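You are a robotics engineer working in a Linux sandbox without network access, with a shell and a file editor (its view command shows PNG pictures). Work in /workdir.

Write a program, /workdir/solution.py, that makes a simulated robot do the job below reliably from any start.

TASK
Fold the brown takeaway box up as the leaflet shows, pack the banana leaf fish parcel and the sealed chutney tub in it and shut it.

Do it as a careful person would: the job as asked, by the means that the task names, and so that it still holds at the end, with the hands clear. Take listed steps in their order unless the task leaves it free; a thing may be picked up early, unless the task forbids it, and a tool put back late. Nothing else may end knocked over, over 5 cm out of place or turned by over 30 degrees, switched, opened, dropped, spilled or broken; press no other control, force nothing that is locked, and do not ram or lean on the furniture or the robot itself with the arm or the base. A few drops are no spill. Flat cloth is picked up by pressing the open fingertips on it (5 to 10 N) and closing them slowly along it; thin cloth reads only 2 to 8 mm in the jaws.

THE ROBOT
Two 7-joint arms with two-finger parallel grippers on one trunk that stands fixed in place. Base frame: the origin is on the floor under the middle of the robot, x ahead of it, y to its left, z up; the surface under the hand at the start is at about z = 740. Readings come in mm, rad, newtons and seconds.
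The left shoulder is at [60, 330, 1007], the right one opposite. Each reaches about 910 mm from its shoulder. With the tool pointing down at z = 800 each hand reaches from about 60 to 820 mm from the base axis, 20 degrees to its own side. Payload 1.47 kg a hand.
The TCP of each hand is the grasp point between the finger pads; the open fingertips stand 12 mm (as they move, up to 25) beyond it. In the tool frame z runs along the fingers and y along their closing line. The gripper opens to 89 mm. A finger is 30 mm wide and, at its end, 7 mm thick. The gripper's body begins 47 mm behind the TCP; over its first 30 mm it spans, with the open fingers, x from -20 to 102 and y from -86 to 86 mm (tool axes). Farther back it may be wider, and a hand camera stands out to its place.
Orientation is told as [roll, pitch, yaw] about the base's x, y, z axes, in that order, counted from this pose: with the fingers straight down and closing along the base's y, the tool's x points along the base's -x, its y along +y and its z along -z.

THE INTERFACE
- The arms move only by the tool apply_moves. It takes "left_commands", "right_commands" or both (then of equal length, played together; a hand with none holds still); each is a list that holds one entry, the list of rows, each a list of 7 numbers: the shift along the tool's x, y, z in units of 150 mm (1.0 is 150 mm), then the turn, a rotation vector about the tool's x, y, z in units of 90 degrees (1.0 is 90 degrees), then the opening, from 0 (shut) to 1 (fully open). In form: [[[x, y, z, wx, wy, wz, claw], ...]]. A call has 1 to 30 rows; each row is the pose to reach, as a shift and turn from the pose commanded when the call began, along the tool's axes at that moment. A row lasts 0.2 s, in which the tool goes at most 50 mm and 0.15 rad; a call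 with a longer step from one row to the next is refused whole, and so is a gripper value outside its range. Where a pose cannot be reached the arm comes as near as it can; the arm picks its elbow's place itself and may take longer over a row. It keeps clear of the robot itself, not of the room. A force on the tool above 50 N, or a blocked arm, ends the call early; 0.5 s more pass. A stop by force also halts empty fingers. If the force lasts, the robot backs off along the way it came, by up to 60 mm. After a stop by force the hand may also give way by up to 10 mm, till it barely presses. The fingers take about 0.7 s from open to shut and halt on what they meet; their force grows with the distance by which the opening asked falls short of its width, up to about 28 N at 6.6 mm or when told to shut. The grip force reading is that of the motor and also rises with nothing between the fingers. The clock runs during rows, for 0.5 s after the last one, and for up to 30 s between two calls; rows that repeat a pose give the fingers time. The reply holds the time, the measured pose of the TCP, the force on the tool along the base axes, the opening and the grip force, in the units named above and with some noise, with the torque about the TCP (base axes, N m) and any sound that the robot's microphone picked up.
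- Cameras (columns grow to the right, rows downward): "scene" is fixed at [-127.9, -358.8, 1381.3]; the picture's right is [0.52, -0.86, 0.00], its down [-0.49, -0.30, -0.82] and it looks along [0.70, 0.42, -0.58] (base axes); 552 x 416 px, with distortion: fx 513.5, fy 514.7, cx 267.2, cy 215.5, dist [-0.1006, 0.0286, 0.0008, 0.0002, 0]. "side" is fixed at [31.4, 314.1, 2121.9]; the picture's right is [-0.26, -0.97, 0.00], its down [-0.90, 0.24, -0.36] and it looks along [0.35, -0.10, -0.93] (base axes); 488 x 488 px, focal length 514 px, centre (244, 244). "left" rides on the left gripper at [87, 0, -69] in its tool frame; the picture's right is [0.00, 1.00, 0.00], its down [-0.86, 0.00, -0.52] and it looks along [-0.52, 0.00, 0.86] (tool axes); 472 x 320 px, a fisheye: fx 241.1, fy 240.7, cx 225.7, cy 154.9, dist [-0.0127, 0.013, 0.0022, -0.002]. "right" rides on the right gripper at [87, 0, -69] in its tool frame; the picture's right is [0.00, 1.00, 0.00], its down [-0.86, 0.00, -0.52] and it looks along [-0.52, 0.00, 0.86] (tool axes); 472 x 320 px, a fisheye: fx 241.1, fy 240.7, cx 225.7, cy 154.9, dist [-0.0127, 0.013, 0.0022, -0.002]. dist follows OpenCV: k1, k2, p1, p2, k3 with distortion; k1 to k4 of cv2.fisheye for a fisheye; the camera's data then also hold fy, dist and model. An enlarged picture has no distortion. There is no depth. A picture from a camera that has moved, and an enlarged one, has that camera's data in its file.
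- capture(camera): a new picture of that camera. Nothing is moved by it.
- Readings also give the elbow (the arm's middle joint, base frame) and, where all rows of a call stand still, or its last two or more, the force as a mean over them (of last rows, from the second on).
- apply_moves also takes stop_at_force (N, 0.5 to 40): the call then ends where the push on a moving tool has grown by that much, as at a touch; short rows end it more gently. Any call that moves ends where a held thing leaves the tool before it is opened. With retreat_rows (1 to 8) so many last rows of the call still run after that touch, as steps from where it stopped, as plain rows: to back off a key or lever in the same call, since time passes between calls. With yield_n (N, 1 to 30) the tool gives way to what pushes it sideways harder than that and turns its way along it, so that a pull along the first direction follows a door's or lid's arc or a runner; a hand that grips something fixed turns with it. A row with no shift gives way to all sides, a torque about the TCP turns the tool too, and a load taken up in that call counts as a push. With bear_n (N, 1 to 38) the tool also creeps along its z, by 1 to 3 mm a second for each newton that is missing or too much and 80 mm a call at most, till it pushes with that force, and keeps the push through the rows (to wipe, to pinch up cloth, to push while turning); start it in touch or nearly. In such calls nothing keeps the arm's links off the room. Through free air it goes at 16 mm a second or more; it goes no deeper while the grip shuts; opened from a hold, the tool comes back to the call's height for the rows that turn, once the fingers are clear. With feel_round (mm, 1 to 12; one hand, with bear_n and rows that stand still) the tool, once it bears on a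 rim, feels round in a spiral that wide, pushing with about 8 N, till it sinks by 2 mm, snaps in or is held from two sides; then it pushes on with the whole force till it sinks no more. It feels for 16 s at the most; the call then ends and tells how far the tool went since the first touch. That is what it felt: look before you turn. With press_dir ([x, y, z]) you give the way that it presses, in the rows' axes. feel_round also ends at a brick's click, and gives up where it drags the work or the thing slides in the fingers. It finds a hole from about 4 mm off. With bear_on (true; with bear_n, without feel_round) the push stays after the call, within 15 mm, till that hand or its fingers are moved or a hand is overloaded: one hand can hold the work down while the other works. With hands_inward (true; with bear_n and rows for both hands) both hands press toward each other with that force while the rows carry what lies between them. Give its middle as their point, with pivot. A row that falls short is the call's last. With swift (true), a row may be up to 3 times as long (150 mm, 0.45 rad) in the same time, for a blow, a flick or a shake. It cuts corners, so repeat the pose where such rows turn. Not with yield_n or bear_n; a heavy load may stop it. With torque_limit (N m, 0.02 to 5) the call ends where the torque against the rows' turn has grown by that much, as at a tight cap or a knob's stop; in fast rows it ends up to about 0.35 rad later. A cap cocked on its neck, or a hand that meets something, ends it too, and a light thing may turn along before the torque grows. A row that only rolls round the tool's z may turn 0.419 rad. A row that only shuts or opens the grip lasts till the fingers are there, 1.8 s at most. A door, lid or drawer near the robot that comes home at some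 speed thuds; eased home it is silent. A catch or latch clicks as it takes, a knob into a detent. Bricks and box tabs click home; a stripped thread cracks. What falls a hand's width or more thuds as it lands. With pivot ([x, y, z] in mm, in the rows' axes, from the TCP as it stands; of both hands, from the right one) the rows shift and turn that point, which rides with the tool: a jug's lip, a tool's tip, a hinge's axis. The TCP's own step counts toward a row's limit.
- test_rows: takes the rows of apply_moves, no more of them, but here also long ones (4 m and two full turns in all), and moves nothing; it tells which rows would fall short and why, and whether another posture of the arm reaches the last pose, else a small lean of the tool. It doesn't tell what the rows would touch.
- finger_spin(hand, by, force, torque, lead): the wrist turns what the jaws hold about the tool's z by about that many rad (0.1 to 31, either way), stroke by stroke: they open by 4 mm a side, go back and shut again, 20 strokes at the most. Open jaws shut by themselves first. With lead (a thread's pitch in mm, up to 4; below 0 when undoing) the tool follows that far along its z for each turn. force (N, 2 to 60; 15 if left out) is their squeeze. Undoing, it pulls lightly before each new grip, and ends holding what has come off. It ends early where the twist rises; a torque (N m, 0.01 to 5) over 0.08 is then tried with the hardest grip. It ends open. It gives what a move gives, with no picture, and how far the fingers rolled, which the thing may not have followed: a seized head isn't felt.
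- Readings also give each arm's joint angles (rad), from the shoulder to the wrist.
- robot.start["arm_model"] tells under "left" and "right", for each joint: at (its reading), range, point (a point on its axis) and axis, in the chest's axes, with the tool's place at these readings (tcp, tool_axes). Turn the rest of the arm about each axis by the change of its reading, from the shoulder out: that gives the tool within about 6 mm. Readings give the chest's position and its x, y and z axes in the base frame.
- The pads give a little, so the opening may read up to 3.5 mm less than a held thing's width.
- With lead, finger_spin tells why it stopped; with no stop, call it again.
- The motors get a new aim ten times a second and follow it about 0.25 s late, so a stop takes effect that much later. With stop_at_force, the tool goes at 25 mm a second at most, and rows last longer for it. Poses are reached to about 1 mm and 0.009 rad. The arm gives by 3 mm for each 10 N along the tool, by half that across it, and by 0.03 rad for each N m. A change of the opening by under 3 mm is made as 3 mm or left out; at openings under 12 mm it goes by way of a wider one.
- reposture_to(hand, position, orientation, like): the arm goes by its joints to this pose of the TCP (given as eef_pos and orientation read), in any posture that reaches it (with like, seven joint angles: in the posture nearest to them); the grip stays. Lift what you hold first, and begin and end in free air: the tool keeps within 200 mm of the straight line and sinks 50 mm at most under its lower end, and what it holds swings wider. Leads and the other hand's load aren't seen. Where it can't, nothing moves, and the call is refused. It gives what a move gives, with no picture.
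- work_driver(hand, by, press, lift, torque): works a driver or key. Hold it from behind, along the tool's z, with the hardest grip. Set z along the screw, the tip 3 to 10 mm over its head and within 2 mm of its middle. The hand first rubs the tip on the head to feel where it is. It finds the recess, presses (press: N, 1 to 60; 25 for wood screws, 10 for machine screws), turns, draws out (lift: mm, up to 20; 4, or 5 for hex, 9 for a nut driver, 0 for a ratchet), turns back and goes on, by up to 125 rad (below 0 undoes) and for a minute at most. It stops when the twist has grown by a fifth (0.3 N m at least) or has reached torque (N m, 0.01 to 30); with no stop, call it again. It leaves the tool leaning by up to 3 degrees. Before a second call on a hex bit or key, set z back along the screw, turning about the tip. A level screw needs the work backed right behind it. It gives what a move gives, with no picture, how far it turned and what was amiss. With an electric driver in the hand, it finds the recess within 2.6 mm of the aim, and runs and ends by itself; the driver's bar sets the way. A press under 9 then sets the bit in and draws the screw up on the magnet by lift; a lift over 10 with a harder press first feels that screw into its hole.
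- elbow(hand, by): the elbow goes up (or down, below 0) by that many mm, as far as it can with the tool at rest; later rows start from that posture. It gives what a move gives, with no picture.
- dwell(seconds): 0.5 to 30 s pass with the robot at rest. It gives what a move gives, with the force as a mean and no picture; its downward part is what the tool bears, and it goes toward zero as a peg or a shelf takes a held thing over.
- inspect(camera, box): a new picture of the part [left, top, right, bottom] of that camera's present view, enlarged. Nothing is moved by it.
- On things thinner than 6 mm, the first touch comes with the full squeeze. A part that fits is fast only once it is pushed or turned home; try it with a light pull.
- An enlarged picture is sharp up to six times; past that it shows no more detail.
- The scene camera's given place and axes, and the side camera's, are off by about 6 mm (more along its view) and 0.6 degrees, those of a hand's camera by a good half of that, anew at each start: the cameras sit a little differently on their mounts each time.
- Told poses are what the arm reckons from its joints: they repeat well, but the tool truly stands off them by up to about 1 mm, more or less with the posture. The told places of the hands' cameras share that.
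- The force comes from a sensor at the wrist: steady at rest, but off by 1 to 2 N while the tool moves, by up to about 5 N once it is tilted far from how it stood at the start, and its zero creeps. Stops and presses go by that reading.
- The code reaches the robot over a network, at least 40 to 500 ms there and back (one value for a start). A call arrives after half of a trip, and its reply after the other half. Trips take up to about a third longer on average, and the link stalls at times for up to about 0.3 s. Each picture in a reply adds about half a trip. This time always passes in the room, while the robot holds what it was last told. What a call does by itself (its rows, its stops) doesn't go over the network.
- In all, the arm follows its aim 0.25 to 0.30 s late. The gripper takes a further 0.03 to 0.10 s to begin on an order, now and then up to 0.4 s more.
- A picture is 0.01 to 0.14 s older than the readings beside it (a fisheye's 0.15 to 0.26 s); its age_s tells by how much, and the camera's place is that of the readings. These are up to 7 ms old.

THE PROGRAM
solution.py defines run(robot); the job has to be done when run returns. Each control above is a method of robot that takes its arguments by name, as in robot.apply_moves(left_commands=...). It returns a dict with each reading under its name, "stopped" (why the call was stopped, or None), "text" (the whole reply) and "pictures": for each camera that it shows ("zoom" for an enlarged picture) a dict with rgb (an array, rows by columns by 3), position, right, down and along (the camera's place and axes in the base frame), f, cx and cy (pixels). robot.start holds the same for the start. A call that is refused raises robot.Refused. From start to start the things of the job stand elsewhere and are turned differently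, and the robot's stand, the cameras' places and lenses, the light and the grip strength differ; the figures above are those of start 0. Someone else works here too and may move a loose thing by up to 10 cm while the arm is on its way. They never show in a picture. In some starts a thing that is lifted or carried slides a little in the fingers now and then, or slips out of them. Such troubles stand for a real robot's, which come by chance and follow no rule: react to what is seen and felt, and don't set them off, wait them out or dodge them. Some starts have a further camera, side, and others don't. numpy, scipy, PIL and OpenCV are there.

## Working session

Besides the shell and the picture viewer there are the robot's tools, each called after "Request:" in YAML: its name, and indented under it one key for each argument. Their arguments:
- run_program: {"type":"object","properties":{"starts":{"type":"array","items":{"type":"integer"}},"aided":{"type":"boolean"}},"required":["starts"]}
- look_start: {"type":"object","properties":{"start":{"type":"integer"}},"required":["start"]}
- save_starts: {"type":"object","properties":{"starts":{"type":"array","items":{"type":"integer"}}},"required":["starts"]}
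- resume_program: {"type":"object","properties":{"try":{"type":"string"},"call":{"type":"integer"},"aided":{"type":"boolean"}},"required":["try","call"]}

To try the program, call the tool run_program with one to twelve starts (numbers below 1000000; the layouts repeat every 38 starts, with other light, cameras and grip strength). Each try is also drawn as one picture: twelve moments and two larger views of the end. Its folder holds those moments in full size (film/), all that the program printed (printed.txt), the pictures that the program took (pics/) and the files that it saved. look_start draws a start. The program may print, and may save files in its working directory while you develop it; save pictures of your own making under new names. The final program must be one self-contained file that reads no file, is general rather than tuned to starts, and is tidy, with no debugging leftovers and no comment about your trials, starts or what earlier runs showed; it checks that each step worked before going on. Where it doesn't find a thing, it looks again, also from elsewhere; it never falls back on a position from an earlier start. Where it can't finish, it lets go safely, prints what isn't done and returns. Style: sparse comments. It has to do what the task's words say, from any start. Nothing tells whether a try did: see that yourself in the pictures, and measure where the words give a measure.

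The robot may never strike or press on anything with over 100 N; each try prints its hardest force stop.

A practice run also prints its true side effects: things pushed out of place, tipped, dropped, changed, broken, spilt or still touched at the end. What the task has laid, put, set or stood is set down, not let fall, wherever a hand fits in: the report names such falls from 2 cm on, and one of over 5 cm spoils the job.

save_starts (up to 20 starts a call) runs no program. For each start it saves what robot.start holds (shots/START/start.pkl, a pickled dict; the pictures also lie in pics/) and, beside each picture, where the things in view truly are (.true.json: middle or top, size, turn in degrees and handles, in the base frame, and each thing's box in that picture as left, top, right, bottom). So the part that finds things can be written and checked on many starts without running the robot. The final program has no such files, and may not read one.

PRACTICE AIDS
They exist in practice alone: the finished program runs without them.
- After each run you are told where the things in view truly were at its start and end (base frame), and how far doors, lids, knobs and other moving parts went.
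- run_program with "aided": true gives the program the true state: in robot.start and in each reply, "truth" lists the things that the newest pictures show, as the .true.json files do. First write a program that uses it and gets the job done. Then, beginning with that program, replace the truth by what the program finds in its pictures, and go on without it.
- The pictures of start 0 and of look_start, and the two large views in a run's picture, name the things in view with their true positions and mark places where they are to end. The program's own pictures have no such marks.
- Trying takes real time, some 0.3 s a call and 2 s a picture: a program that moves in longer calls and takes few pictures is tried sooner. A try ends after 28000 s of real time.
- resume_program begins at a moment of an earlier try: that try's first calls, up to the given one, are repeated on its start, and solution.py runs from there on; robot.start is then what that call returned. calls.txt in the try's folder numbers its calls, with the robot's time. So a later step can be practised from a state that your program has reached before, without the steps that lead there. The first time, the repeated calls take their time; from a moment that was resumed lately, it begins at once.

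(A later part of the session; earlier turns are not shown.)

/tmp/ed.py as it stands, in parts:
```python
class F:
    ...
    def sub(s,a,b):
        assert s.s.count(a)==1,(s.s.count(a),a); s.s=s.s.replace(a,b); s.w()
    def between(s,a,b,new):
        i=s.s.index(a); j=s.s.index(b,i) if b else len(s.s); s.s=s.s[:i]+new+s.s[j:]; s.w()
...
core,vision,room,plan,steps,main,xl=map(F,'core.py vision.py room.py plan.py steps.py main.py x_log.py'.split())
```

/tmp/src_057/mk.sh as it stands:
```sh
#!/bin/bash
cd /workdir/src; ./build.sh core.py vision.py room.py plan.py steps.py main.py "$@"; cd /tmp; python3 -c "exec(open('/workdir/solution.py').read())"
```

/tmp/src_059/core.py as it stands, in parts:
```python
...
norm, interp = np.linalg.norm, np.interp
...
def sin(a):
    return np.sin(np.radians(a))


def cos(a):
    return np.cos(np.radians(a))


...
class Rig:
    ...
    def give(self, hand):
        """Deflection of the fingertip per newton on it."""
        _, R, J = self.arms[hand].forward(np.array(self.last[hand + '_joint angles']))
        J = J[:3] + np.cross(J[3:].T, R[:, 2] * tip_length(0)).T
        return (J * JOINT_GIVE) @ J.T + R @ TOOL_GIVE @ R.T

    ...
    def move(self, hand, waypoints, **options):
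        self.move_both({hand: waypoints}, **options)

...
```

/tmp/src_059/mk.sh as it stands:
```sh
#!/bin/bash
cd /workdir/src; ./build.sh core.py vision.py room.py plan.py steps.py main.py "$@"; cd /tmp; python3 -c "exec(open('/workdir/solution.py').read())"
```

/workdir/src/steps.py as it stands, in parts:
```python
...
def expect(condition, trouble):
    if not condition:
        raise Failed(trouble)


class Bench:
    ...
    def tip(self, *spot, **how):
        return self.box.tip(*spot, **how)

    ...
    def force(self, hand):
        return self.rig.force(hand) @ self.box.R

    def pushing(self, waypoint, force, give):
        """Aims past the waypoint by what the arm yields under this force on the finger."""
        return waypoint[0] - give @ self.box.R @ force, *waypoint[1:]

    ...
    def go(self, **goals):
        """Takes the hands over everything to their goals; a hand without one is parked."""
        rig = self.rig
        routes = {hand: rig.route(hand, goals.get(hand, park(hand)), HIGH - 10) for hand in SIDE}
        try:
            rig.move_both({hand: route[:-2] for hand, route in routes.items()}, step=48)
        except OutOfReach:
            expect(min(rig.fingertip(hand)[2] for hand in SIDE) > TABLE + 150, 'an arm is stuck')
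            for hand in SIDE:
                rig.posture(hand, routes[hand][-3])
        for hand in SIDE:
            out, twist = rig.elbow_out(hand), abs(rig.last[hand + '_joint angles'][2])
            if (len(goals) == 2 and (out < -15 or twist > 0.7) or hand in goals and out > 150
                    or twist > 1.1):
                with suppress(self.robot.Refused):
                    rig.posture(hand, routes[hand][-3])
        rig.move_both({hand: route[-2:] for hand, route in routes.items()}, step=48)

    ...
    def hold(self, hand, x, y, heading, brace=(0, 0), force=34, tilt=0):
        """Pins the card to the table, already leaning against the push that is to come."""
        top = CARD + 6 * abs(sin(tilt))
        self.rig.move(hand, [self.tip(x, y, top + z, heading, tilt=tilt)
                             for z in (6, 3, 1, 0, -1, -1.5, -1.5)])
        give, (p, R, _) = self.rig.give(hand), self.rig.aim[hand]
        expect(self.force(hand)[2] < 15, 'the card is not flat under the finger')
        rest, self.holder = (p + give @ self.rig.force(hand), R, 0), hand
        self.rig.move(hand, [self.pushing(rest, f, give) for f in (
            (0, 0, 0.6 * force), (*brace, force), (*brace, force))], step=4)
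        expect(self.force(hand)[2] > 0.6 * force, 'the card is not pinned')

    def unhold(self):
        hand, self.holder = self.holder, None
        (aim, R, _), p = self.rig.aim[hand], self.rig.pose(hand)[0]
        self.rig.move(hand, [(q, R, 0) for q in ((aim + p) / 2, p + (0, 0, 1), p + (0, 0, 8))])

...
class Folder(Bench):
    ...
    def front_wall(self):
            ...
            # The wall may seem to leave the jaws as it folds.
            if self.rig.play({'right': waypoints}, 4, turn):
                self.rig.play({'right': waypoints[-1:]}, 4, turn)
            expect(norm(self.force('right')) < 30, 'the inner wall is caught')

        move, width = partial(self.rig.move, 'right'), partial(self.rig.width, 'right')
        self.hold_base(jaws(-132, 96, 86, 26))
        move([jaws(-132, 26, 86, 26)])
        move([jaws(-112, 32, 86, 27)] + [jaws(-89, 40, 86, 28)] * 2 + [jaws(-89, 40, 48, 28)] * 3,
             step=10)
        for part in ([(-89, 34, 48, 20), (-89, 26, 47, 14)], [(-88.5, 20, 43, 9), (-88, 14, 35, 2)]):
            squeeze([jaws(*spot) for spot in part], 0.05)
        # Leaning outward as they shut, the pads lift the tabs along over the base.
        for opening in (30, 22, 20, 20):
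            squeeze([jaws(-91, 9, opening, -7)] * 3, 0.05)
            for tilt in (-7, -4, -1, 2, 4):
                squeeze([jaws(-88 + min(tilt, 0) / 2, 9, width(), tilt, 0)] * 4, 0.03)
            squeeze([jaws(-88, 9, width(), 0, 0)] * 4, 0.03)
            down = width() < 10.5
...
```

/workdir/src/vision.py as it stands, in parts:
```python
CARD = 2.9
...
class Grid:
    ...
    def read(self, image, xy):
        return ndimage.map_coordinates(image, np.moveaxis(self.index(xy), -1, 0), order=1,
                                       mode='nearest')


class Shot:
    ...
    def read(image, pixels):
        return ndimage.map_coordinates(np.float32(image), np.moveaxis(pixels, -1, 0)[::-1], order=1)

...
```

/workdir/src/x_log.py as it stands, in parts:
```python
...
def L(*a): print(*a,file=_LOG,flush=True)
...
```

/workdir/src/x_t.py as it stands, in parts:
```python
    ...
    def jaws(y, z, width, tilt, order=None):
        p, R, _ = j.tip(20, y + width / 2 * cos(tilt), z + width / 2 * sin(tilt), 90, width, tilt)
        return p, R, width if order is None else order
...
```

```bash
cd /workdir; cat src/vision.py; cat src/lg.sh; cat /tmp/ed.py; cat /tmp/mkt.py; cat /tmp/ends.py; ls runs | tail -30
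```

```text
CARD = 2.9
RIM = -79.6


def shape(done):
    """The box's footprint after these folds, and its straight edges with their heights."""
    halves, edges = [], []
    for name, sign in (('right', 1), ('left', -1)):
        if 'front wall' in done:
            half = [(0, -88), (100.5, -88), (100.5, 88)]
            lines = [(0, RIM, 88, RIM, 53), (100.5, -70, 100.5, 70, 51)]
        elif 'front roll' in done:
            half, lines = [(0, -120), (100.5, -120), (100.5, 88)], []
        else:
            half = [(0, -192), (95, -192), (95, -142)]
            lines = [(0, -192.2, 30, -192.2, CARD), (95, -187, 95, -150, CARD)]
            if name + ' side' in done:
                half += [(101, -141), (101, 141)]
            else:
                half += [(149, -142), (149, 141)]
                lines += [(149, -76, 149, 76, CARD)]
        if 'lid' in done:
            half += [(0, 88)]
            lines = [lines[1], (88, 88, 0, 88, 53)]
        elif 'back wall' in done:
            half += [(100, 270), (0, 270)]
        else:
            if name + ' wing' in done:
                half += [(96, 143), (96, 299)]
            else:
                half += [(95, 143), (110, 151), (127, 173), (136, 189), (136, 277), (94, 293)]
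                lines += [(136, 194, 136, 272, CARD), (131, 279, 100, 291, CARD)]
            if 'flap' in done:
                half += [(85, 322), (0, 322)]
            else:
                half += [(89, 300), (78, 342), (0, 342)]
                lines += [(87.3, 305, 79, 337, CARD), (72, 341.8, 0, 341.8, CARD)]
        halves.append(vec(*half)[::sign] * (sign, 1))
        edges += [(*(vec(sign * a, b, 0), vec(sign * c, d, 0))[::sign], z)
                  for a, b, c, d, z in lines]
    return np.vstack(halves), edges


class Grid:
    """A raster of the table top."""

    def __init__(self, cell, x=(100, 1100), y=(-650, 700)):
        self.cell, self.corner = cell, vec(x[0], y[0])
        self.x, self.y = np.meshgrid(np.arange(*x, cell), np.arange(*y, cell), indexing='ij')

    def points(self, height=0):
        return np.dstack([self.x, self.y, np.full(self.x.shape, TABLE + height)])

    def index(self, xy):
        return (np.asarray(xy)[..., :2] - self.corner) / self.cell

    def fill(self, polygon):
        mask = np.zeros(self.x.shape, np.uint8)
        cv2.fillPoly(mask, [np.int32(self.index(polygon)[:, ::-1] * 16)], 1, shift=4)
        return mask > 0

    def distance(self, mask):
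        """Signed distance to the mask, below zero inside it."""
        return self.cell * (ndimage.distance_transform_edt(~mask)
                            - ndimage.distance_transform_edt(mask))

    def read(self, image, xy):
        return ndimage.map_coordinates(image, np.moveaxis(self.index(xy), -1, 0), order=1,
                                       mode='nearest')


class Shot:
    """A hand camera's picture. fix is the camera's shift and turn on its mount."""

    def __init__(self, picture, tool, width, fix):
        self.camera, self.fix = picture, fix
        self.position = np.array(picture['position'])
        self.axes = np.array([picture[k] for k in ('right', 'down', 'along')]).T
        smooth = cv2.GaussianBlur(picture['rgb'].astype(np.float32), (0, 0), 0.7)
        red, green, blue = np.moveaxis(np.log(smooth + 4), 2, 0)
        self.clear = self.unhidden(tool, width)
        light, warmth = (red + green + blue) / 3, red - blue
        # Colours are logarithms, counted from the table top: the most of what is bright and pale.
        table = self.clear & (light > np.percentile(light[self.clear], 90) - 0.35)
        table &= warmth < np.percentile(warmth[table], 20) + 0.17
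        self.light, self.warmth, self.green = (
            c - np.median(c[table]) for c in (light, warmth, green - red))

    def unhidden(self, tool, width):
        mask = np.zeros(self.camera['rgb'].shape[:2], np.uint8)
        end = tip_length(width)
        blocks = [((-17, 17), (width / 2 - 2, width / 2 + 14), (end - 46, end + 1)),
                  ((-14, 14), (width / 4 + 8, width / 2 + 26), (-60, end - 40)),
                  ((-22, 22), (-55, 55), (-66, -46))]
        for block in blocks:
            cloud = np.stack(np.meshgrid(*(np.linspace(*r, 5) for r in block)), -1).reshape(-1, 3)
            for side in (-1, 1):
                pixels = self.project(tool[0] + (cloud * (1, side, 1)) @ tool[1].T)
                cv2.fillConvexPoly(mask, cv2.convexHull(np.int32(pixels)), 1)
        v, u = np.indices(mask.shape)
        c = self.camera
        return (mask == 0) & (np.hypot(u - c['cx'], v - c['cy']) < c['f'])

    def project(self, points, fix=None):
        c, fix = self.camera, self.fix if fix is None else fix
        d = ((points - self.position) @ self.axes - fix[:3]) @ rot(np.radians(fix[3:]))
        across = norm(d[..., :2], axis=-1) + 1e-9
        t = np.minimum(np.arctan2(across, d[..., 2]), 1.4)
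        t = t * np.polyval([*c['dist'][::-1], 1], t * t)
        return d[..., :2] * (t / across)[..., None] * (c['f'], c['fy']) + (c['cx'], c['cy'])

    @staticmethod
    def read(image, pixels):
        return ndimage.map_coordinates(np.float32(image), np.moveaxis(pixels, -1, 0)[::-1], order=1)

    def plan(self, grid, height=0):
        """The picture laid on a level plane: where it shows that, then light, warmth and green."""
        pixels = self.project(grid.points(height))
        seen = self.read(self.clear, pixels) > 0.99
        return seen, *(self.read(c, pixels) for c in (self.light, self.warmth, self.green))


def rough_pose(shots, footprint):
    """Slides the footprint over what is card brown; returns the best frame."""
    grid = Grid(8)
    brown = count = 0
    for shot in shots:
        seen, light, warmth, _ = shot.plan(grid)
        card = (warmth > 0.18) & (warmth < 0.7)
        seen &= light > -0.9
        brown, count = brown + seen * np.where(card, 1.0, -1.0), count + seen
    brown = np.float32(brown / np.maximum(count, 1))
    patch, best = Grid(8, (-400, 401), (-400, 401)), (-np.inf, None)
    for yaw in range(-180, 180, 4):
        inside = patch.fill(footprint @ rot_z(yaw)[:2, :2].T)
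        kernel = np.float32(2.0 * inside - ndimage.binary_dilation(inside, iterations=4))
        score = cv2.filter2D(brown, -1, kernel, borderType=cv2.BORDER_CONSTANT)
        score /= np.abs(kernel).sum()
        i = np.unravel_index(score.argmax(), score.shape)
        if score[i] > best[0]:
            best = score[i], Frame(grid.x[i], grid.y[i], yaw)
    return best[1]


def edge_matches(shot, frame, edges, reach):
    """For points on the edges, where the picture goes over from card to table.

    The front wall may overhang the table, so it is found by its top against its dim inner face.
    """
    points, along = [], []
    for a, b, z in edges:
        d = (b - a) / norm(b - a)
        outside = a[1] != RIM and (frame.local(shot.position) - a) @ (d[1], -d[0], 0) > 0
        run = np.linspace(a, b, int(norm(b - a) / 5) + 2) + (0, 0, 0 if outside else z)
        points += list(run)
        along += [d] * len(run)
    points, along = np.array(points), np.array(along)
    pixels = shot.project(frame.world(points))
    tangent = shot.project(frame.world(points + along)) - pixels
    normal = tangent[:, ::-1] * (-1, 1) / norm(tangent, axis=1)[:, None]
    offsets = np.arange(-reach - 4, reach + 4.1, 0.5)
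    line = pixels[:, None] + offsets[:, None] * normal[:, None]
    warmth, light = shot.read(shot.warmth, line), shot.read(shot.light, line)
    rim = points[:, 1] == RIM
    fall = -ndimage.gaussian_filter1d(np.where(rim[:, None], -light, warmth), 2, axis=1, order=1)
    card = ndimage.minimum_filter1d(warmth, 9, axis=1) > 0.15
    fall[rim] *= card[rim]
    i, k = np.arange(len(line)), fall[:, 8:-8].argmax(axis=1) + 8
    before, peak, after = (fall[i, k + j] for j in (-1, 0, 1))
    shift = np.clip((after - before) / np.maximum(4 * peak - 2 * (before + after), 1e-6), -1, 1)
    found = pixels + (offsets[k] + shift / 2)[:, None] * normal
    step = warmth[i, k - 7] - warmth[i, k + 7]
    visible = shot.read(shot.clear, line).min(axis=1) > 0.99
    gain = light[i, k + 6] - light[i, k - 6]
    good = visible & np.where(rim, card[i, k] & (gain > 0.1),
                              (step > 0.16) & (step < 0.7) & (gain > -0.4))
    return points[good], found[good], normal[good], along[good, :2]


def fit_pose(shots, frame, edges, calibrate=False):
    """Fits the edges to the pictures, and with calibrate the camera's fix too.

    Returns the frame and the number of edge points that pin its weakest direction.
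    """
    x = np.r_[frame.pose, shots[0].fix][:9 if calibrate else 3]
    for reach in (16, 8, 4, 3):
        matches = [edge_matches(s, Frame(*x[:3]), edges, reach) for s in shots]
        ways = np.vstack([m[3] for m in matches])
        if len(ways) < 20:
            return frame, 0

        def misses(x):
            pose, fix = Frame(*x[:3]), x[3:] if calibrate else None
            return np.concatenate([((s.project(pose.world(p), fix) - found) * n).sum(axis=1)
                                   for s, (p, found, n, _) in zip(shots, matches)])

        x = least_squares(lambda x: np.r_[misses(x), x[3:6] / 4, x[6:] / 0.4], x,
                          loss='cauchy', f_scale=reach / 4).x
        if calibrate:
            for shot in shots:
                shot.fix = x[3:]
    ways = ways[np.abs(misses(x)) < 1.2]
    return Frame(*x[:3]), np.linalg.eigvalsh(ways.T @ ways)[0]


def leaf_green(light, warmth, green):
    return (2 * green + warmth > interp(light, [-2.6, -1.5], [0.8, 0.2])) & (green > 0.04)


def find_parcel(shots, grid):
    """A frame on the green block with X along its width, or None."""
    for shot in shots:
        seen, *colours = shot.plan(grid, 28)
        leaf = ndimage.binary_opening(seen & leaf_green(*colours))
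        leaf = grid.distance(grid.distance(leaf) < 7) < -7
        labels, count = ndimage.label(ndimage.binary_opening(leaf, iterations=3))
        if not count:
            continue
        leaf = labels == np.bincount(labels[labels > 0]).argmax()
        centre, size, angle = cv2.minAreaRect(np.float32(np.c_[grid.x[leaf], grid.y[leaf]]))
        if not (80 < max(size) < 140 and 30 < min(size) < 80):
            continue
        angle += 90 * (size[0] > size[1])
        # Seen aslant, the sides and their mirror image widen the block toward the camera.
        centre = vec(*centre)
        for way, extra in ((angle, min(size) - 52), (angle + 90, max(size) - 100)):
            way = vec(cos(way), sin(way))
            slant = np.clip((centre - shot.position[:2]) @ way / 50, -1, 1)
            centre += way * slant * max(extra, 0) / 2
        return Frame(*centre, angle)
    return None


def roundness(shot, grid):
    """How much each spot looks like the middle of the tub's plain, pale, round lid."""
    seen, light, warmth, green = shot.plan(grid, 33)
    gx, gy = (ndimage.gaussian_filter([light, 2 * green], (0, 1, 1), order=order) / grid.cell
              for order in ((0, 1, 0), (0, 0, 1)))
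    xx, yy, xy = ((a * b).sum(axis=0) for a, b in ((gx, gx), (gy, gy), (gx, gy)))
    scale = seen / (xx + yy + 0.006 ** 2)
    patch = Grid(grid.cell, (-32, 33), (-32, 33))
    radius = np.hypot(patch.x, patch.y) + 1e-6
    nx, ny = patch.x / radius, patch.y / radius
    ring, disc = np.exp(-((radius - 25.5) / 2) ** 2), radius < 17

    def mean(image, weight, factor=1):
        return cv2.filter2D(np.float32(image), -1, np.float32(weight * factor / weight.sum()),
                            borderType=cv2.BORDER_CONSTANT)

    score = (mean(xx * scale, ring, nx * nx - ny * ny / 2) + mean(xy * scale, ring, 3 * nx * ny)
             + mean(yy * scale, ring, ny * ny - nx * nx / 2))
    plain = seen & (xx + yy < 0.04 ** 2) & (warmth < 0.22) & (light > -1.3)
    return score * mean(plain, disc) ** 2


def roundest(shots, grid):
    """A frame on the roundest spot, and its score. Of several pictures, two have to agree."""
    scores = [roundness(shot, grid) for shot in shots]
    if len(scores) > 1:
        scores = np.sort([ndimage.maximum_filter(score, 5) for score in scores], axis=0)[-2:]
    score = ndimage.gaussian_filter(np.mean(scores, axis=0), 0.5)
    i = np.unravel_index(score.argmax(), score.shape)
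    return Frame(grid.x[i], grid.y[i], 0), score[i]


def find_tub(shots, grid):
    frame, score = roundest(shots, grid)
    return frame if score > 0.63 else None


def around(point, reach):
    return Grid(2, *((v - reach, v + reach) for v in point[:2]))


def close_parcel(shot, point):
    return find_parcel([shot], around(point, 100))


def close_tub(shot, point):
    """In the hand's shadow the lid is faint, so the red wall has to show under it as well."""
    frame, score = roundest([shot], around(point, 46))
    facing = bearing(shot.position - frame.origin) + np.arange(-30, 31, 15)
    wall = frame.world([(22 * cos(a), 22 * sin(a), z) for a in facing for z in (4, 9, 14, 19)])
    red = -np.median(shot.read(shot.green, shot.project(wall)))
    return frame if score > 0.3 and red > 0.18 else None
#!/bin/bash
# lg.sh RUN_DIR [from-pattern] [to-pattern]
sed -n "/${2:-==}/,/${3:-ZZZ}/p" /workdir/runs/$1/log.txt | cut -c1-400 | sed 's/<[a-z_]*:[0-9]*//; s/  */ /g; s/\[ /[/g; s/ w0.0 g[0-9]*//g; s/\. / /g; s/\.\]/]/g'
class F:
    def __init__(s,n): s.n='/workdir/src/'+n; s.s=open(s.n).read()
    def sub(s,a,b):
        assert s.s.count(a)==1,(s.s.count(a),a); s.s=s.s.replace(a,b); s.w()
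    def between(s,a,b,new):
        i=s.s.index(a); j=s.s.index(b,i) if b else len(s.s); s.s=s.s[:i]+new+s.s[j:]; s.w()
    def w(s): open(s.n,'w').write(s.s)
core,vision,room,plan,steps,main,xl=map(F,'core.py vision.py room.py plan.py steps.py main.py x_log.py'.split())
import pickle,sys,numpy as np
def state(run,name):
    f=open('/workdir/runs/%s/states.pkl'%run,'rb')
    while True:
        st=pickle.load(f)
        if st['name']==name: return st
def c(o):
    if isinstance(o,dict): return {k:c(v) for k,v in o.items()}
    if isinstance(o,set): return o
    if isinstance(o,(list,tuple,np.ndarray)): return [c(v) for v in o]
    return float(o) if isinstance(o,(float,np.floating)) else o
def write(run,name,body):
    st=c(state(run,name))
    open('/workdir/src/x_t.py','w').write('\n\nST='+repr(st)+'''
def run(robot):
    robot.start.update(ST['start']); j=Job(robot); r=j.rig
    j.box=Frame(*ST['box']); j.done=ST['done']; j.fix={k:np.array(v) for k,v in ST['fix'].items()}; r.clicks=ST['clicks']
'''+body)
import sys,glob,cv2,numpy as np
ims=[]
for d in sorted(glob.glob('/workdir/runs/%s_*'%sys.argv[1])):
    p=sorted(glob.glob(d+'/pics/*left.png'))
    im=np.hstack([cv2.imread(q)[20:260,86:386] for q in p[-2:]])
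    cv2.putText(im,d.split('_')[-1],(5,18),0,.6,(0,255,255),2); ims.append(im)
while len(ims)%3: ims.append(ims[0]*0)
cv2.imwrite('/tmp/a.png',np.vstack([np.hstack(ims[i:i+3]) for i in range(0,len(ims),3)]))
059_start39
059_start41
059_start43
059_start45
059_start46
059_start60
059_start78
059_start80
059_start82
060_start41
061_start41
062_start45
062_start46
062_start48
062_start49
062_start50
062_start51
062_start52
062_start54
062_start55
063_start56
063_start57
063_start58
063_start59
063_start61
063_start62
063_start63
063_start64
063_start65
064_start62
```

```bash
cd /workdir; src/lg.sh 063_start62 '== front wall' '== flap' | head -60; echo; src/lg.sh 063_start63 '== front wall' '== flap' | head -40; cat src/x_t.py | cut -c1-300
```

```text
== front wall t=376.2
 384 hold_base:970 L[-35.2 51.1 79.3] F[-0 -0.2 -0.1] R[20.8 -93.5 115.3] F[-0.3 0.5 0.6] w85.5 g0 el 15(0.1,1.9) 4(0.2,3.1)
 386 hold:829 L[-35.3 51 3.5] F[-0.8 -1.3 3.5] 
 388 hold:834 L[-35.5 51 2.6] F[0.8 0.4 24.1] 
 389 front_wall:1026 L[-35.5 51 2.6] F[0.8 0.6 24.2] R[20.5 -93.8 45.6] F[-0.4 0.5 0.6] w85.5 g0 
 !! ['stopped in row 10 (left hand): the force on the tool passed its limit at 50 N (the readings are from after the stop); the commanded pose is now the measured one']
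 392 front_wall:1027 L[-37.5 54.1 4 ] F[-0.8 -0.2 1.9] R[20.4 -59.4 52 ] F[0.5 -0.5 0.7] w48.3 g1 
 FAILED stopped in row 10 (left hand): the force on the tool passed its limit at 50 N (the readings are from after the stop); the commanded pose is now the measured one
 395 back_off:1239 L[-37.4 54.5 4 ] F[-0.5 0.5 2.6] R[19.2 -62.1 125.4] F[-0.5 0.5 1.1] w68.4 g0 
 396 unhold:841 L[-37.2 53.8 10.1] F[-0 -0.5 -0.2] 
 398 back_off:1239 L[-37.2 53.9 80.7] F[-0.2 -0.3 -0.3] 
 406 look:802 el -10(0.1,2.2) 241(-0.6,1.9)
 fit #12 [520.4 132.8 -84.6] sup 40 moved [17.8 2.2 1.2] err [2.4 0.8 0.3] FW=51 IW=31 LBE=83 LFE=87 LS=86 RBE=84 RFE=86 RS=85 WT=57 
 413 hold_base:970 L[-34.2 49.5 78.8] F[-0.2 -0.3 0 ] R[19.6 -93.7 114.7] F[0.1 0.7 1.1] w85.5 g0 el 15(0.1,1.9) -43(-0.4,2.8)
 416 hold:829 L[-34.3 50.3 3.6] F[-0.4 -1.5 4 ] 
 418 hold:834 L[-34.4 50.2 2.6] F[0.8 2.3 23.1] 
 419 front_wall:1026 L[-34.4 50.2 2.6] F[0.8 2.2 23.3] R[20.4 -94.3 44.6] F[-0.1 0.5 0.6] w85.5 g0 
 422 front_wall:1027 L[-35.5 52.7 2.6] F[-0.2 4.1 23.5] R[20.2 -68.9 52.2] F[0.1 -1.5 -0.2] w48.9 g1 
 424 squeeze:1020 L[-35.5 52.7 2.6] F[-0.2 4.1 23.4] R[19.9 -66.3 33 ] F[0.2 -0.2 2.2] w45.9 g0 
 426 squeeze:1020 L[-35.5 52.6 2.6] F[-0.1 3.7 23.8] R[19.5 -70.4 17.2] F[-0.3 1.1 2.8] w35.1 g1 
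 428 squeeze:1020 L[-35.5 52.6 2.6] F[-0.2 3.8 23.5] R[19.1 -76.6 11 ] F[1.3 -1.8 6.5] w30.3 g3 
 429 squeeze:1020 L[-35.6 52.5 2.6] F[-0.2 4.1 23.1] R[18.9 -79.5 11.3] F[4.6 -9.7 10.8] w20.1 g23 
 431 squeeze:1020 L[-35.6 52.6 2.6] F[-0.4 4.1 23.4] R[18.9 -82.8 11.5] F[1.7 -5.2 6 ] w10.8 g28 
 433 squeeze:1020 L[-35.6 52.6 2.6] F[-0.4 3.6 23.7] R[19.1 -82.4 11.5] F[-1.1 0.4 3.6] w9.3 g25 
 434 squeeze:1020 L[-35.6 51.8 2.5] F[-0.7 2.2 24.6] R[18.9 -82.7 11.4] F[-2.2 6 0.2] w9.6 g25 
 436 squeeze:1020 L[-35.4 51.5 2.5] F[-0.2 2.1 24.8] R[19 -82.5 11.4] F[-2.2 3.7 2.7] w10.8 g27 
 438 squeeze:1020 L[-35.4 51.4 2.5] F[-0.1 1.9 24.7] R[19 -83.2 11.1] F[-2.1 0.3 1.9] w9.3 g24 
 440 front_wall:1040 L[-35.4 51.4 2.5] F[-0.2 2.4 24 ] R[20.5 -83.6 91.1] F[-0.2 -0.2 -0.2] w88.5 g0 
 442 front_wall:1042 L[-35.4 51.4 2.5] F[-0.3 1.9 24.7] R[19.9 -81.1 59.2] F[-0 -0.4 0.3] 
 !! ['heard: click, click']
 445 front_wall:1043 L[-35.4 51.4 2.5] F[-0.1 2.6 23.9] R[19.1 -79.4 53.4] F[4.4 -4.9 15.7] 
 446 front_wall:1044 L[-35.4 51.4 2.5] F[-0.2 1.8 24.7] R[20.6 -80.6 71 ] F[-0 -0.2 0.6] 
 447 unhold:841 L[-35.5 51 9.5] F[-0 -0.5 0 ] 
 453 look:802 el -13(0.0,2.2) 185(-0.5,1.7)
 fit #13 [521.4 131.1 -83.7] sup 67 moved [1 -1.7 0.9] err [1.4 -1.9 0.5] FW=89 IW=97 LBE=83 LFE=89 LS=89 RBE=84 RFE=89 RS=88 WT=82 
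== flap t=453.1

== front wall t=369.9
 377 posture right el 3(-0.1,2.0) -204(1.1,2.1) -> el 3(-0.1,2.0) 1(0.0,2.8)
 379 hold_base:970 L[-36.1 50.8 80.7] F[1.1 -0.1 0.6] R[20.2 -93.2 115 ] F[0 0.4 -0.5] w86.3 g0 el 1(-0.1,2.0) -31(1.4,3.1)
 382 hold:829 L[-35.7 51.2 4.1] F[0.9 -1 2.9] 
 384 hold:834 L[-35.8 51.2 3.1] F[0.8 0.2 24.2] 
 385 front_wall:1026 L[-35.8 51.2 3.1] F[0.8 0.1 24.4] R[20.1 -92.6 45.8] F[-0.1 0.4 -0.3] w86.3 g0 
 388 front_wall:1027 L[-37.6 56 3.2] F[-0.9 7 23.2] R[19.6 -67.5 52 ] F[-0.1 -0.8 0.4] w48.0 g0 
 390 squeeze:1020 L[-37.6 55.7 3.2] F[-0.5 6.8 23.1] R[19.6 -66 33 ] F[0.4 0.6 2.1] w48.0 g1 
 392 squeeze:1020 L[-37.5 55.4 3.2] F[-0.5 6.2 23.9] R[19.7 -69 15.9] F[-0.9 1.6 2 ] w33.5 g1 
 394 squeeze:1020 L[-37.3 55.2 3.2] F[-0.4 6 23.8] R[19.3 -72.6 10.3] F[0.5 4.5 5.3] w30.4 g3 
 395 squeeze:1020 L[-37.4 54.7 3.1] F[-0.8 5.7 23.6] R[19.1 -80.1 10.4] F[5.1 -9.9 12.9] w13.2 g27 
 397 squeeze:1020 L[-37.2 54.2 3.2] F[-1 4 24.9] R[18.8 -79.6 10 ] F[-1.1 5.5 2 ] w10.4 g28 
 399 squeeze:1020 L[-36.9 53.1 3.3] F[-1 2.6 25.6] R[18.8 -80.4 10.1] F[-1.6 5.3 0.6] w9.6 g28 
 400 squeeze:1020 L[-36.3 52.5 3.2] F[-0.4 1.5 26.2] R[18.6 -81 10.2] F[-2.1 6.5 0.1] w9.6 g28 
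 402 squeeze:1020 L[-35.3 51.3 3.3] F[0.1 -0.5 26.8] R[19.1 -82.3 10.2] F[-3.4 8.3 -3.1] w10.4 g28 
 404 squeeze:1020 L[-35.2 51.1 3.3] F[0.3 -0.2 26.7] R[19.2 -83.1 10 ] F[-2.1 0.1 1.7] w9.2 g28 
 406 front_wall:1040 L[-35.2 51.1 3.3] F[-0 -0.5 26.8] R[19.9 -82.6 90.5] F[0.1 0.2 -0.5] w88.0 g0 
 407 front_wall:1042 L[-35.2 51.1 3.3] F[0.1 -0.4 26.4] R[19.4 -79.6 58.2] F[-0.2 0.2 -0.3] 
 !! ['heard: click, click']
 410 front_wall:1043 L[-35.2 51.2 3.3] F[0.2 0.5 26 ] R[19.2 -78.8 53.5] F[6.5 -5.6 23 ] 
 411 front_wall:1044 L[-35.2 51.2 3.3] F[0.1 -0.2 26.6] R[18.9 -79.6 70.7] F[-0.2 0.5 -0.2] 
 412 unhold:841 L[-36.6 51.5 11.8] F[0.9 0.4 0.2] 
 421 posture right el -21(-0.1,2.3) 269(2.5,2.1) -> el -21(-0.1,2.3) -2(0.0,1.2)
 423 look:802 el -21(-0.1,2.3) -1(0.0,1.2)
 fit #12 [453.6 40.9 -89 ] sup 81 moved [1.1 -0.1 0.4] err [1.6 -0.1 0.4] FW=89 IW=91 LBE=84 LFE=89 LS=89 RBE=81 RFE=89 RS=89 WT=87 
== flap t=422.6


ST={'name': 'front wall', 't': 376.2, 'box': [502.6545372592858, 130.56360856141956, -85.79998014332018], 'done': {'left side', 'front roll', 'left ears', 'right ears', 'right side'}, 'fix': {'left': [0.014440949522432241, 0.7950239069667987, -6.875454720140826, -0.05121650903304032, 0.1051958349831
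def run(robot):
    robot.start.update(ST['start']); j=Job(robot); r=j.rig
    j.box=Frame(*ST['box']); j.done=ST['done']; j.fix={k:np.array(v) for k,v in ST['fix'].items()}; r.clicks=ST['clicks']

    def jaws(y, z, width, tilt, order=None):
        p, R, _ = j.tip(20, y + width / 2 * cos(tilt), z + width / 2 * sin(tilt), 90, width, tilt)
        return p, R, width if order is None else order
    r.aim['right']=jaws(-132,26,86,26)
    rows=r.rows({'right':[jaws(-112, 32, 86, 27)] + [jaws(-89, 40, 86, 28)] * 2 + [jaws(-89, 40, 48, 28)] * 3},10,.14)
    print(len(rows),np.round(r.last['right_joint angles'],2).tolist())
    for row in rows:
        s=r.play({'right':[row[0]]},50)
        print((r.pose('right')[0]-row[0][0])@j.box.R,j.force('right'),j.at('left'),j.force('left'),np.round(r.last['right_joint angles'],2).tolist(),s)
        if s: break
```

```bash
cd /workdir; grep -n '!!' runs/063_*/log.txt | grep -v click | cut -c1-260; cat runs/064_start62/log.txt | cut -c1-260
```

```text
runs/063_start57/log.txt:105:    !! ['stopped in row 5 (right hand): the held thing left the tool; the commanded pose is now the measured one']
runs/063_start58/log.txt:18:    !! ['stopped in row 20 (left hand): the force on the tool passed its limit at 50 N (the readings are from after the stop); the commanded pose is now the measured one']
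runs/063_start59/log.txt:112:    !! ['stopped in row 5 (right hand): the held thing left the tool; the commanded pose is now the measured one']
runs/063_start62/log.txt:110:    !! ['stopped in row 10 (left hand): the force on the tool passed its limit at 50 N (the readings are from after the stop); the commanded pose is now the measured one']
runs/063_start64/log.txt:15:    !! ['stopped in row 6 (left hand): the force on the tool passed its limit at 52 N (the readings are from after the stop); the commanded pose is now the measured one']
runs/063_start64/log.txt:25:    !! ['stopped in row 6 (left hand): the force on the tool passed its limit at 52 N (the readings are from after the stop); the commanded pose is now the measured one']
runs/063_start65/log.txt:114:    !! ['stopped in row 6 (right hand): the held thing left the tool; the commanded pose is now the measured one']
  390 run:1411<<module>:74 R[ 19.9 -87.7  47.8] F[-0.6  0.6  0.4] w85.5 g0 
  391 run:1411<<module>:74 R[ 19.6 -81.1  49.5] F[-0.4  0.6  0.6] w85.5 g0 
  392 run:1411<<module>:74 R[ 20.1 -74.7  51.8] F[-0.1 -0.1  0.6] w86.1 g0 
  393 run:1411<<module>:74 R[ 19.7 -68.1  54.6] F[-0.3 -1.3  1. ] w86.1 g2 
  394 run:1411<<module>:74 R[ 20.5 -59.4  58. ] F[-1.  -1.4  0.5] w86.4 g1 
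  395 run:1411<<module>:74 R[ 20.5 -52.9  59.5] F[-0.7 -2.5 -1. ] w86.4 g1 
  396 run:1411<<module>:74 R[ 20.5 -52.8  59.5] F[-0.8 -2.5 -1. ] w86.4 g2 
  397 run:1411<<module>:74 R[ 19.8 -60.5  50.8] F[  0.8 -10.3   1.3] w50.4 g6 
  398 run:1411<<module>:74 R[ 20.3 -62.   51.1] F[-1.  -1.7 -0.8] w48.9 g1 
  399 run:1411<<module>:74 R[ 20.8 -67.8  51.9] F[-0.3 -0.7  0.6] w48.9 g1 
  400 run:1411<<module>:74 R[ 20.7 -68.1  51.8] F[ 0.2 -0.6  1.7] w48.3 g1 
  400 run:1411<<module>:74 R[ 20.7 -68.2  51.8] F[ 0.5 -0.6  1.5] w48.3 g0 
```

```bash
cd /workdir; cp -r src /tmp/src_063; src/lg.sh 063_start64 '== first side' '== second side' | head -50; src/lg.sh 063_start58 '== first side' '== second side' | head -30
```

```text
== first side t=0.0
 1 get_ready:771 
 6 posture left el 134(-0.9,-2.4) 179(-1.5,-2.6) -> el -3(0.0,1.3) 179(-1.5,-2.6)
 7 get_ready:771 
 12 posture right el -2(0.0,1.3) 156(-1.4,-2.6) -> el -2(0.0,1.3) -1(0.0,1.2)
 22 survey:787 el 85(-0.7,-2.5) -1(0.0,1.2)
 26 survey:787 el -34(-0.6,-3.1) -1(0.0,1.2)
 30 survey:787 el -11(-0.4,-2.4) -1(0.0,1.2)
 37 survey:787 el -23(-0.8,0.5) -1(0.0,1.2)
 42 survey:787 el 7(-0.7,2.0) -1(0.0,1.2)
 fit #4 [356.6 113.1 -91.4] sup 177 moved [0.6 -4.9 0.6] err [-1.4 0.1 -0.2] [0.2 -2.8 -1 -0.6 -0 0 ]
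 49 posture right el 92(-0.5,2.3) -108(0.9,2.0) -> el 92(-0.5,2.3) -3(0.0,2.3)
 51 fold_panel:919 L[-61.5 -0.4 71.3] F[-0.1 0.3 0.2] R[172.1 0.9 69.9] F[-0.2 -0 0 ] el 56(-0.7,2.2) -0(0.0,2.3)
 53 hold:829 L[-60.9 -0.6 3.1] F[-0.6 -0.7 3 ] 
 !! ['stopped in row 6 (left hand): the force on the tool passed its limit at 52 N (the readings are from after the stop); the commanded pose is now the measured one']
 55 hold:834 L[-60.3 0.6 3 ] F[0.3 1 1.4] 
 FAILED stopped in row 6 (left hand): the force on the tool passed its limit at 52 N (the readings are from after the stop); the commanded pose is now the measured one
 58 back_off:1239 L[-60.3 0.6 3 ] F[0.6 0 2.5] R[172.1 1.2 140.3] F[-0.1 -0 -0.3] 
 59 unhold:841 L[-60.7 -0.2 9.9] F[-0.1 -0 -0.1] 
 61 back_off:1239 L[-61 0.4 80.8] F[-0 0.3 0 ] 
 67 look:802 el -18(-0.5,2.3) 170(-0.4,1.7)
 fit #5 [358.1 113.6 -91.3] sup 47 moved [1.6 0.5 0.1] err [0.1 0.6 -0.2] 
 74 fold_panel:919 L[-62.8 -0.7 69.5] F[0.1 0.3 0 ] R[170.9 0.2 69 ] F[0 0 0.1] el 56(-0.7,2.3) 0(0.1,2.3)
 76 hold:829 L[-62.4 -0.6 2.9] F[-1.4 -2.4 7.9] 
 !! ['stopped in row 6 (left hand): the force on the tool passed its limit at 52 N (the readings are from after the stop); the commanded pose is now the measured one']
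 78 hold:834 L[-62.1 0.6 3.1] F[-0.6 -0.5 3.6] 
 FAILED stopped in row 6 (left hand): the force on the tool passed its limit at 52 N (the readings are from after the stop); the commanded pose is now the measured one
 80 back_off:1239 L[-62.1 0.6 3.1] F[-0.2 -0.7 2.7] R[170.8 0.3 139.7] F[-0.1 -0.2 -0.2] 
 82 unhold:841 L[-63.1 -0.1 9.7] F[0.3 0.2 0.2] 
 84 back_off:1239 L[-62.5 0.1 80.1] F[-0.2 0.2 0 ] 
 90 look:802 el -19(-0.5,2.3) 166(-0.4,1.7)
 fit #6 [358.5 112.2 -91.3] sup 47 moved [0.4 -1.4 0 ] err [0.5 -0.8 -0.1] 
 96 fold_panel:919 L[-62.9 -1.2 69.2] F[-0.1 0.2 0.4] R[171.1 -0.5 69.4] F[-1.1 -0.2 0.1] el 54(-0.7,2.2) -0(0.1,2.3)
 99 hold:829 L[-62.5 0.1 3 ] F[-1 -2.1 6.8] 
 101 hold:834 L[-62.5 0.1 2.5] F[-5.7 -8.1 47.5] 
 103 touch_down:821 L[-62.5 0.1 2.5] F[-5.7 -8.1 47 ] R[170.9 -0.7 0.4] F[0.7 -2.4 5.4] 
 105 bend:902 L[-62.4 0.2 2.5] F[-6.3 -7.9 47 ] R[162.9 -0.7 0.5] F[16.8 0.3 3.4] 
 111 bend:905 L[-62.6 0.4 2.5] F[-6.4 -8.2 48.5] R[170.8 0.4 9.9] F[-0.1 -0.3 0 ] 
 115 bend:910 L[-62.6 0.5 2.5] F[-6.2 -6.9 46.7] R[77.9 0.6 28.3] F[8.7 -1.7 10 ] 
 124 wait L[-62.6 0.6 2.5] F[-6.2 -7 46.7] R[77.1 0.7 26.7] F[5.6 -0.4 6.3]
 125 bend:913 L[-62.5 0.7 2.5] F[-8.4 -6.1 47.9] R[126.3 0.4 42.7] F[-0.4 -0.4 0.1] 
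 126 bend:914 L[-62.5 0.7 2.5] F[-8.4 -6.1 47.3] R[126.4 -0.2 102.9] F[0 -0.4 -0.1] 
 128 unhold:841 L[-62.7 -0.7 8.9] F[0.3 0.3 -0.3] 
 134 look:802 el -21(-0.6,2.3) 168(-0.4,1.7)
 fit #7 [358.6 113.4 -91.3] sup 41 moved [0.1 1.2 -0 ] err [-0.4 0.4 -0.1] RBE=-12 RFE=-12 RS=86 
== second side t=134.2
== first side t=0.0
 1 get_ready:771 
 6 posture left el 89(-0.6,-2.6) 0(0.0,-2.6) -> el -4(0.0,1.3) 0(0.0,-2.6)
 8 get_ready:771 
 13 posture right el -4(0.0,1.2) 0(0.0,-2.6) -> el -4(0.0,1.2) -3(0.0,1.2)
 24 survey:787 el 82(-0.7,-2.5) -3(0.0,1.2)
 29 survey:787 el -35(-0.6,-3.1) -3(0.0,1.2)
 33 survey:787 el -15(-0.4,-2.4) -3(0.0,1.2)
 41 survey:787 el -23(-0.8,0.5) -3(0.0,1.2)
 47 survey:787 el 8(-0.8,2.1) -3(0.0,1.2)
 fit #4 [478.5 182.6 -10.8] sup 251 moved [2.5 0.6 1.2] err [0.5 1.6 0.2] [-0.5 0.8 -6 -0.1 0.2 0.1]
 60 posture left el 265(-0.7,-1.7) 43(0.6,1.1) -> el 3(-0.0,-2.7) 43(0.6,1.1)
 62 fold_panel:919 L[-170.7 -60.7 70 ] F[0.3 0.2 0.2] R[59.5 -60.1 69.7] F[-0.1 -0.4 0.2] el 5(-0.0,-2.7) 58(0.5,1.2)
 65 hold:829 R[59.4 -59.8 2.7] F[-0.5 -0.6 2.3] 
 68 hold:834 R[59.4 -59.7 2.2] F[4.9 0 36.3] 
 71 touch_down:821 L[-170.8 -61.3 0.1] F[-1.1 -0.7 4.9] R[59.4 -59.7 2.2] F[5.1 0.1 36.1] 
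 73 bend:902 L[-164.3 -60.7 0.3] F[-18.1 1.3 5.6] R[59.4 -59.7 2.2] F[5.5 0.4 35.7] 
 !! ['stopped in row 20 (left hand): the force on the tool passed its limit at 50 N (the readings are from after the stop); the commanded pose is now the measured one']
 78 bend:905 L[-131 -60.9 44.6] F[-1.4 -0.4 0 ] R[61.7 -60.1 3.3] F[0.9 -0.1 1.8] 
 FAILED stopped in row 20 (left hand): the force on the tool passed its limit at 50 N (the readings are from after the stop); the commanded pose is now the measured one
 80 back_off:1239 L[-130.3 -60.6 116.3] F[0.3 -0 0 ] R[61.2 -60 2.8] F[0.8 -1.4 3.9] 
 82 unhold:841 R[59.6 -59.9 9.1] F[0 -0.1 0.4] 
 84 back_off:1239 R[59.2 -59.3 79.2] F[-0.2 -0.1 0.2] 
 92 look:802 el -20(0.2,-0.1) -5(0.0,1.2)
 fit #5 [487 181.4 -10.2] sup 54 moved [8.5 -1.2 0.6] err [0 0.4 0.2] LS=33 RS=1 
 102 fold_panel:919 L[-170.3 -59.9 70.9] F[0.3 -0.2 0.3] R[62.8 -60.2 69.5] F[-0 -0.4 0.3] el 12(-0.1,-2.6) 61(0.5,1.1)
 104 hold:829 R[62.5 -60.1 2.9] F[0.3 0.4 2.1] 
 107 hold:834 R[62.6 -60.1 2.4] F[4.2 -1.2 36.1] 
 110 touch_down:821 L[-169.9 -59.9 -0.1] F[0.6 -0.2 3 ] R[62.5 -60.1 2.4] F[4 -1.3 36.9] 
 112 bend:902 L[-153.3 -61.9 4.8] F[-4.9 0.5 2.4] R[62.5 -60.1 2.4] F[4.2 -1 36.1] 
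```

```bash
cd /workdir; cat > /tmp/hs.py <<'E'
import re,glob,numpy as np
rows=[]
for d in sorted(glob.glob('/workdir/runs/05[79]_*')+glob.glob('/workdir/runs/06[23]_*')):
    try: L=open(d+'/log.txt').read().split('\n')
    except: continue
    box=None
    for i,l in enumerate(L):
        m=re.search(r'fit #\d+ \[\s*([-\d.]+)\s+([-\d.]+)\s+([-\d.]+)\s*\]',l)
        if m: box=np.array(list(map(float,m.groups())))
        if 'fold_panel' in l and ' el ' in l and 'hold' in L[i+1] and 'hold' in L[i+2]:
            el=re.findall(r'(-?\d+)\((-?[\d.]+),(-?[\d.]+)\)',l)
            m=re.search(r'([LR])\[([^\]]*)\] F\[([^\]]*)\]',L[i+2])
            if not m: continue
            h=m.group(1); p=np.array(m.group(2).split(),float); F=np.array(m.group(3).split(),float)
            c,s=np.cos(np.radians(box[2])),np.sin(np.radians(box[2]))
            w=box[:2]+[c*p[0]-s*p[1],s*p[0]+c*p[1]]
            dist=np.linalg.norm(w-[60,330 if h=='L' else -330])
            e=el[0 if h=='L' else 1]
            rows.append((F[2],dist,float(e[0]),float(e[1]),h,d.split('/')[-1]))
rows.sort()
for r in rows[:8]+rows[-22:]: print('%.1f d=%.0f el=%.0f j3=%.1f %s %s'%r)
print(len(rows))
E
python3 /tmp/hs.py
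```

```text
32.7 d=519 el=5 j3=0.1 R 062_start55
33.0 d=485 el=25 j3=0.4 R 063_start61
33.0 d=558 el=-2 j3=-0.0 R 062_start48
33.1 d=520 el=-3 j3=-0.0 L 062_start54
33.1 d=535 el=10 j3=0.1 L 062_start48
33.1 d=545 el=15 j3=0.2 L 062_start50
33.1 d=571 el=14 j3=0.1 R 059_start82
33.3 d=454 el=3 j3=0.1 L 063_start59
36.5 d=474 el=5 j3=0.1 R 063_start64
36.5 d=656 el=34 j3=0.3 R 063_start56
36.6 d=631 el=24 j3=0.2 R 062_start55
36.6 d=691 el=23 j3=0.3 R 063_start56
36.7 d=412 el=-7 j3=-0.7 L 057_start0
36.7 d=507 el=2 j3=0.0 L 057_start15
36.7 d=538 el=-20 j3=-0.2 L 059_start78
36.7 d=664 el=-19 j3=-0.2 R 062_start52
36.8 d=398 el=42 j3=-1.5 L 059_start45
36.8 d=398 el=24 j3=-1.4 L 059_start45
36.9 d=573 el=14 j3=0.1 R 059_start80
37.0 d=582 el=18 j3=0.2 R 063_start56
37.0 d=624 el=-15 j3=-0.1 R 057_start0
37.2 d=613 el=93 j3=0.8 R 059_start39
37.2 d=642 el=-20 j3=-0.2 R 057_start15
37.3 d=549 el=11 j3=0.1 R 063_start63
37.7 d=424 el=-36 j3=-1.1 L 059_start39
37.9 d=414 el=-11 j3=-0.8 L 059_start41
38.0 d=372 el=-2 j3=0.1 L 062_start48
38.4 d=403 el=-1 j3=-0.9 L 059_start80
40.5 d=398 el=51 j3=-1.5 L 059_start45
47.5 d=338 el=54 j3=-0.7 L 063_start64
152
```

```bash
cd /workdir; cat > /tmp/e.py <<'E'
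exec(open('/tmp/ed.py').read())
steps.between("        top = CARD + 6 * abs(sin(tilt))","    def unhold",'''        rig, top = self.rig, CARD + 6 * abs(sin(tilt))
        rig.move(hand, [self.tip(x, y, top + z, heading, tilt=tilt)
                        for z in (6, 3, 1, 0, -1, -1.5, -1.5)])
        expect(self.force(hand)[2] < 15, 'the card is not flat under the finger')
        self.holder = hand
        for goal in ((0, 0, 0.6 * force), (*brace, force)):
            give, (p, R, _) = rig.give(hand), rig.aim[hand]
            rest = p + give @ rig.force(hand), R, 0
            rig.move(hand, [self.pushing(rest, goal, give)] * 2, step=4)
        expect(self.force(hand)[2] > 0.6 * force, 'the card is not pinned')

''')
steps.sub("twist > 0.7)","twist > 0.6)")
steps.sub('''        move([jaws(-112, 32, 86, 27)] + [jaws(-89, 40, 86, 28)] * 2 + [jaws(-89, 40, 48, 28)] * 3,
             step=10)
''','''        move([jaws(-112, 32, 86, 27)]
             + [jaws(-89, 40, w, 28) for w in (86, 86, *range(80, 47, -4), 48, 48)], step=10)
''')
E
python3 /tmp/e.py; src/mk.sh x_log.py
```

```text
(no output)
```

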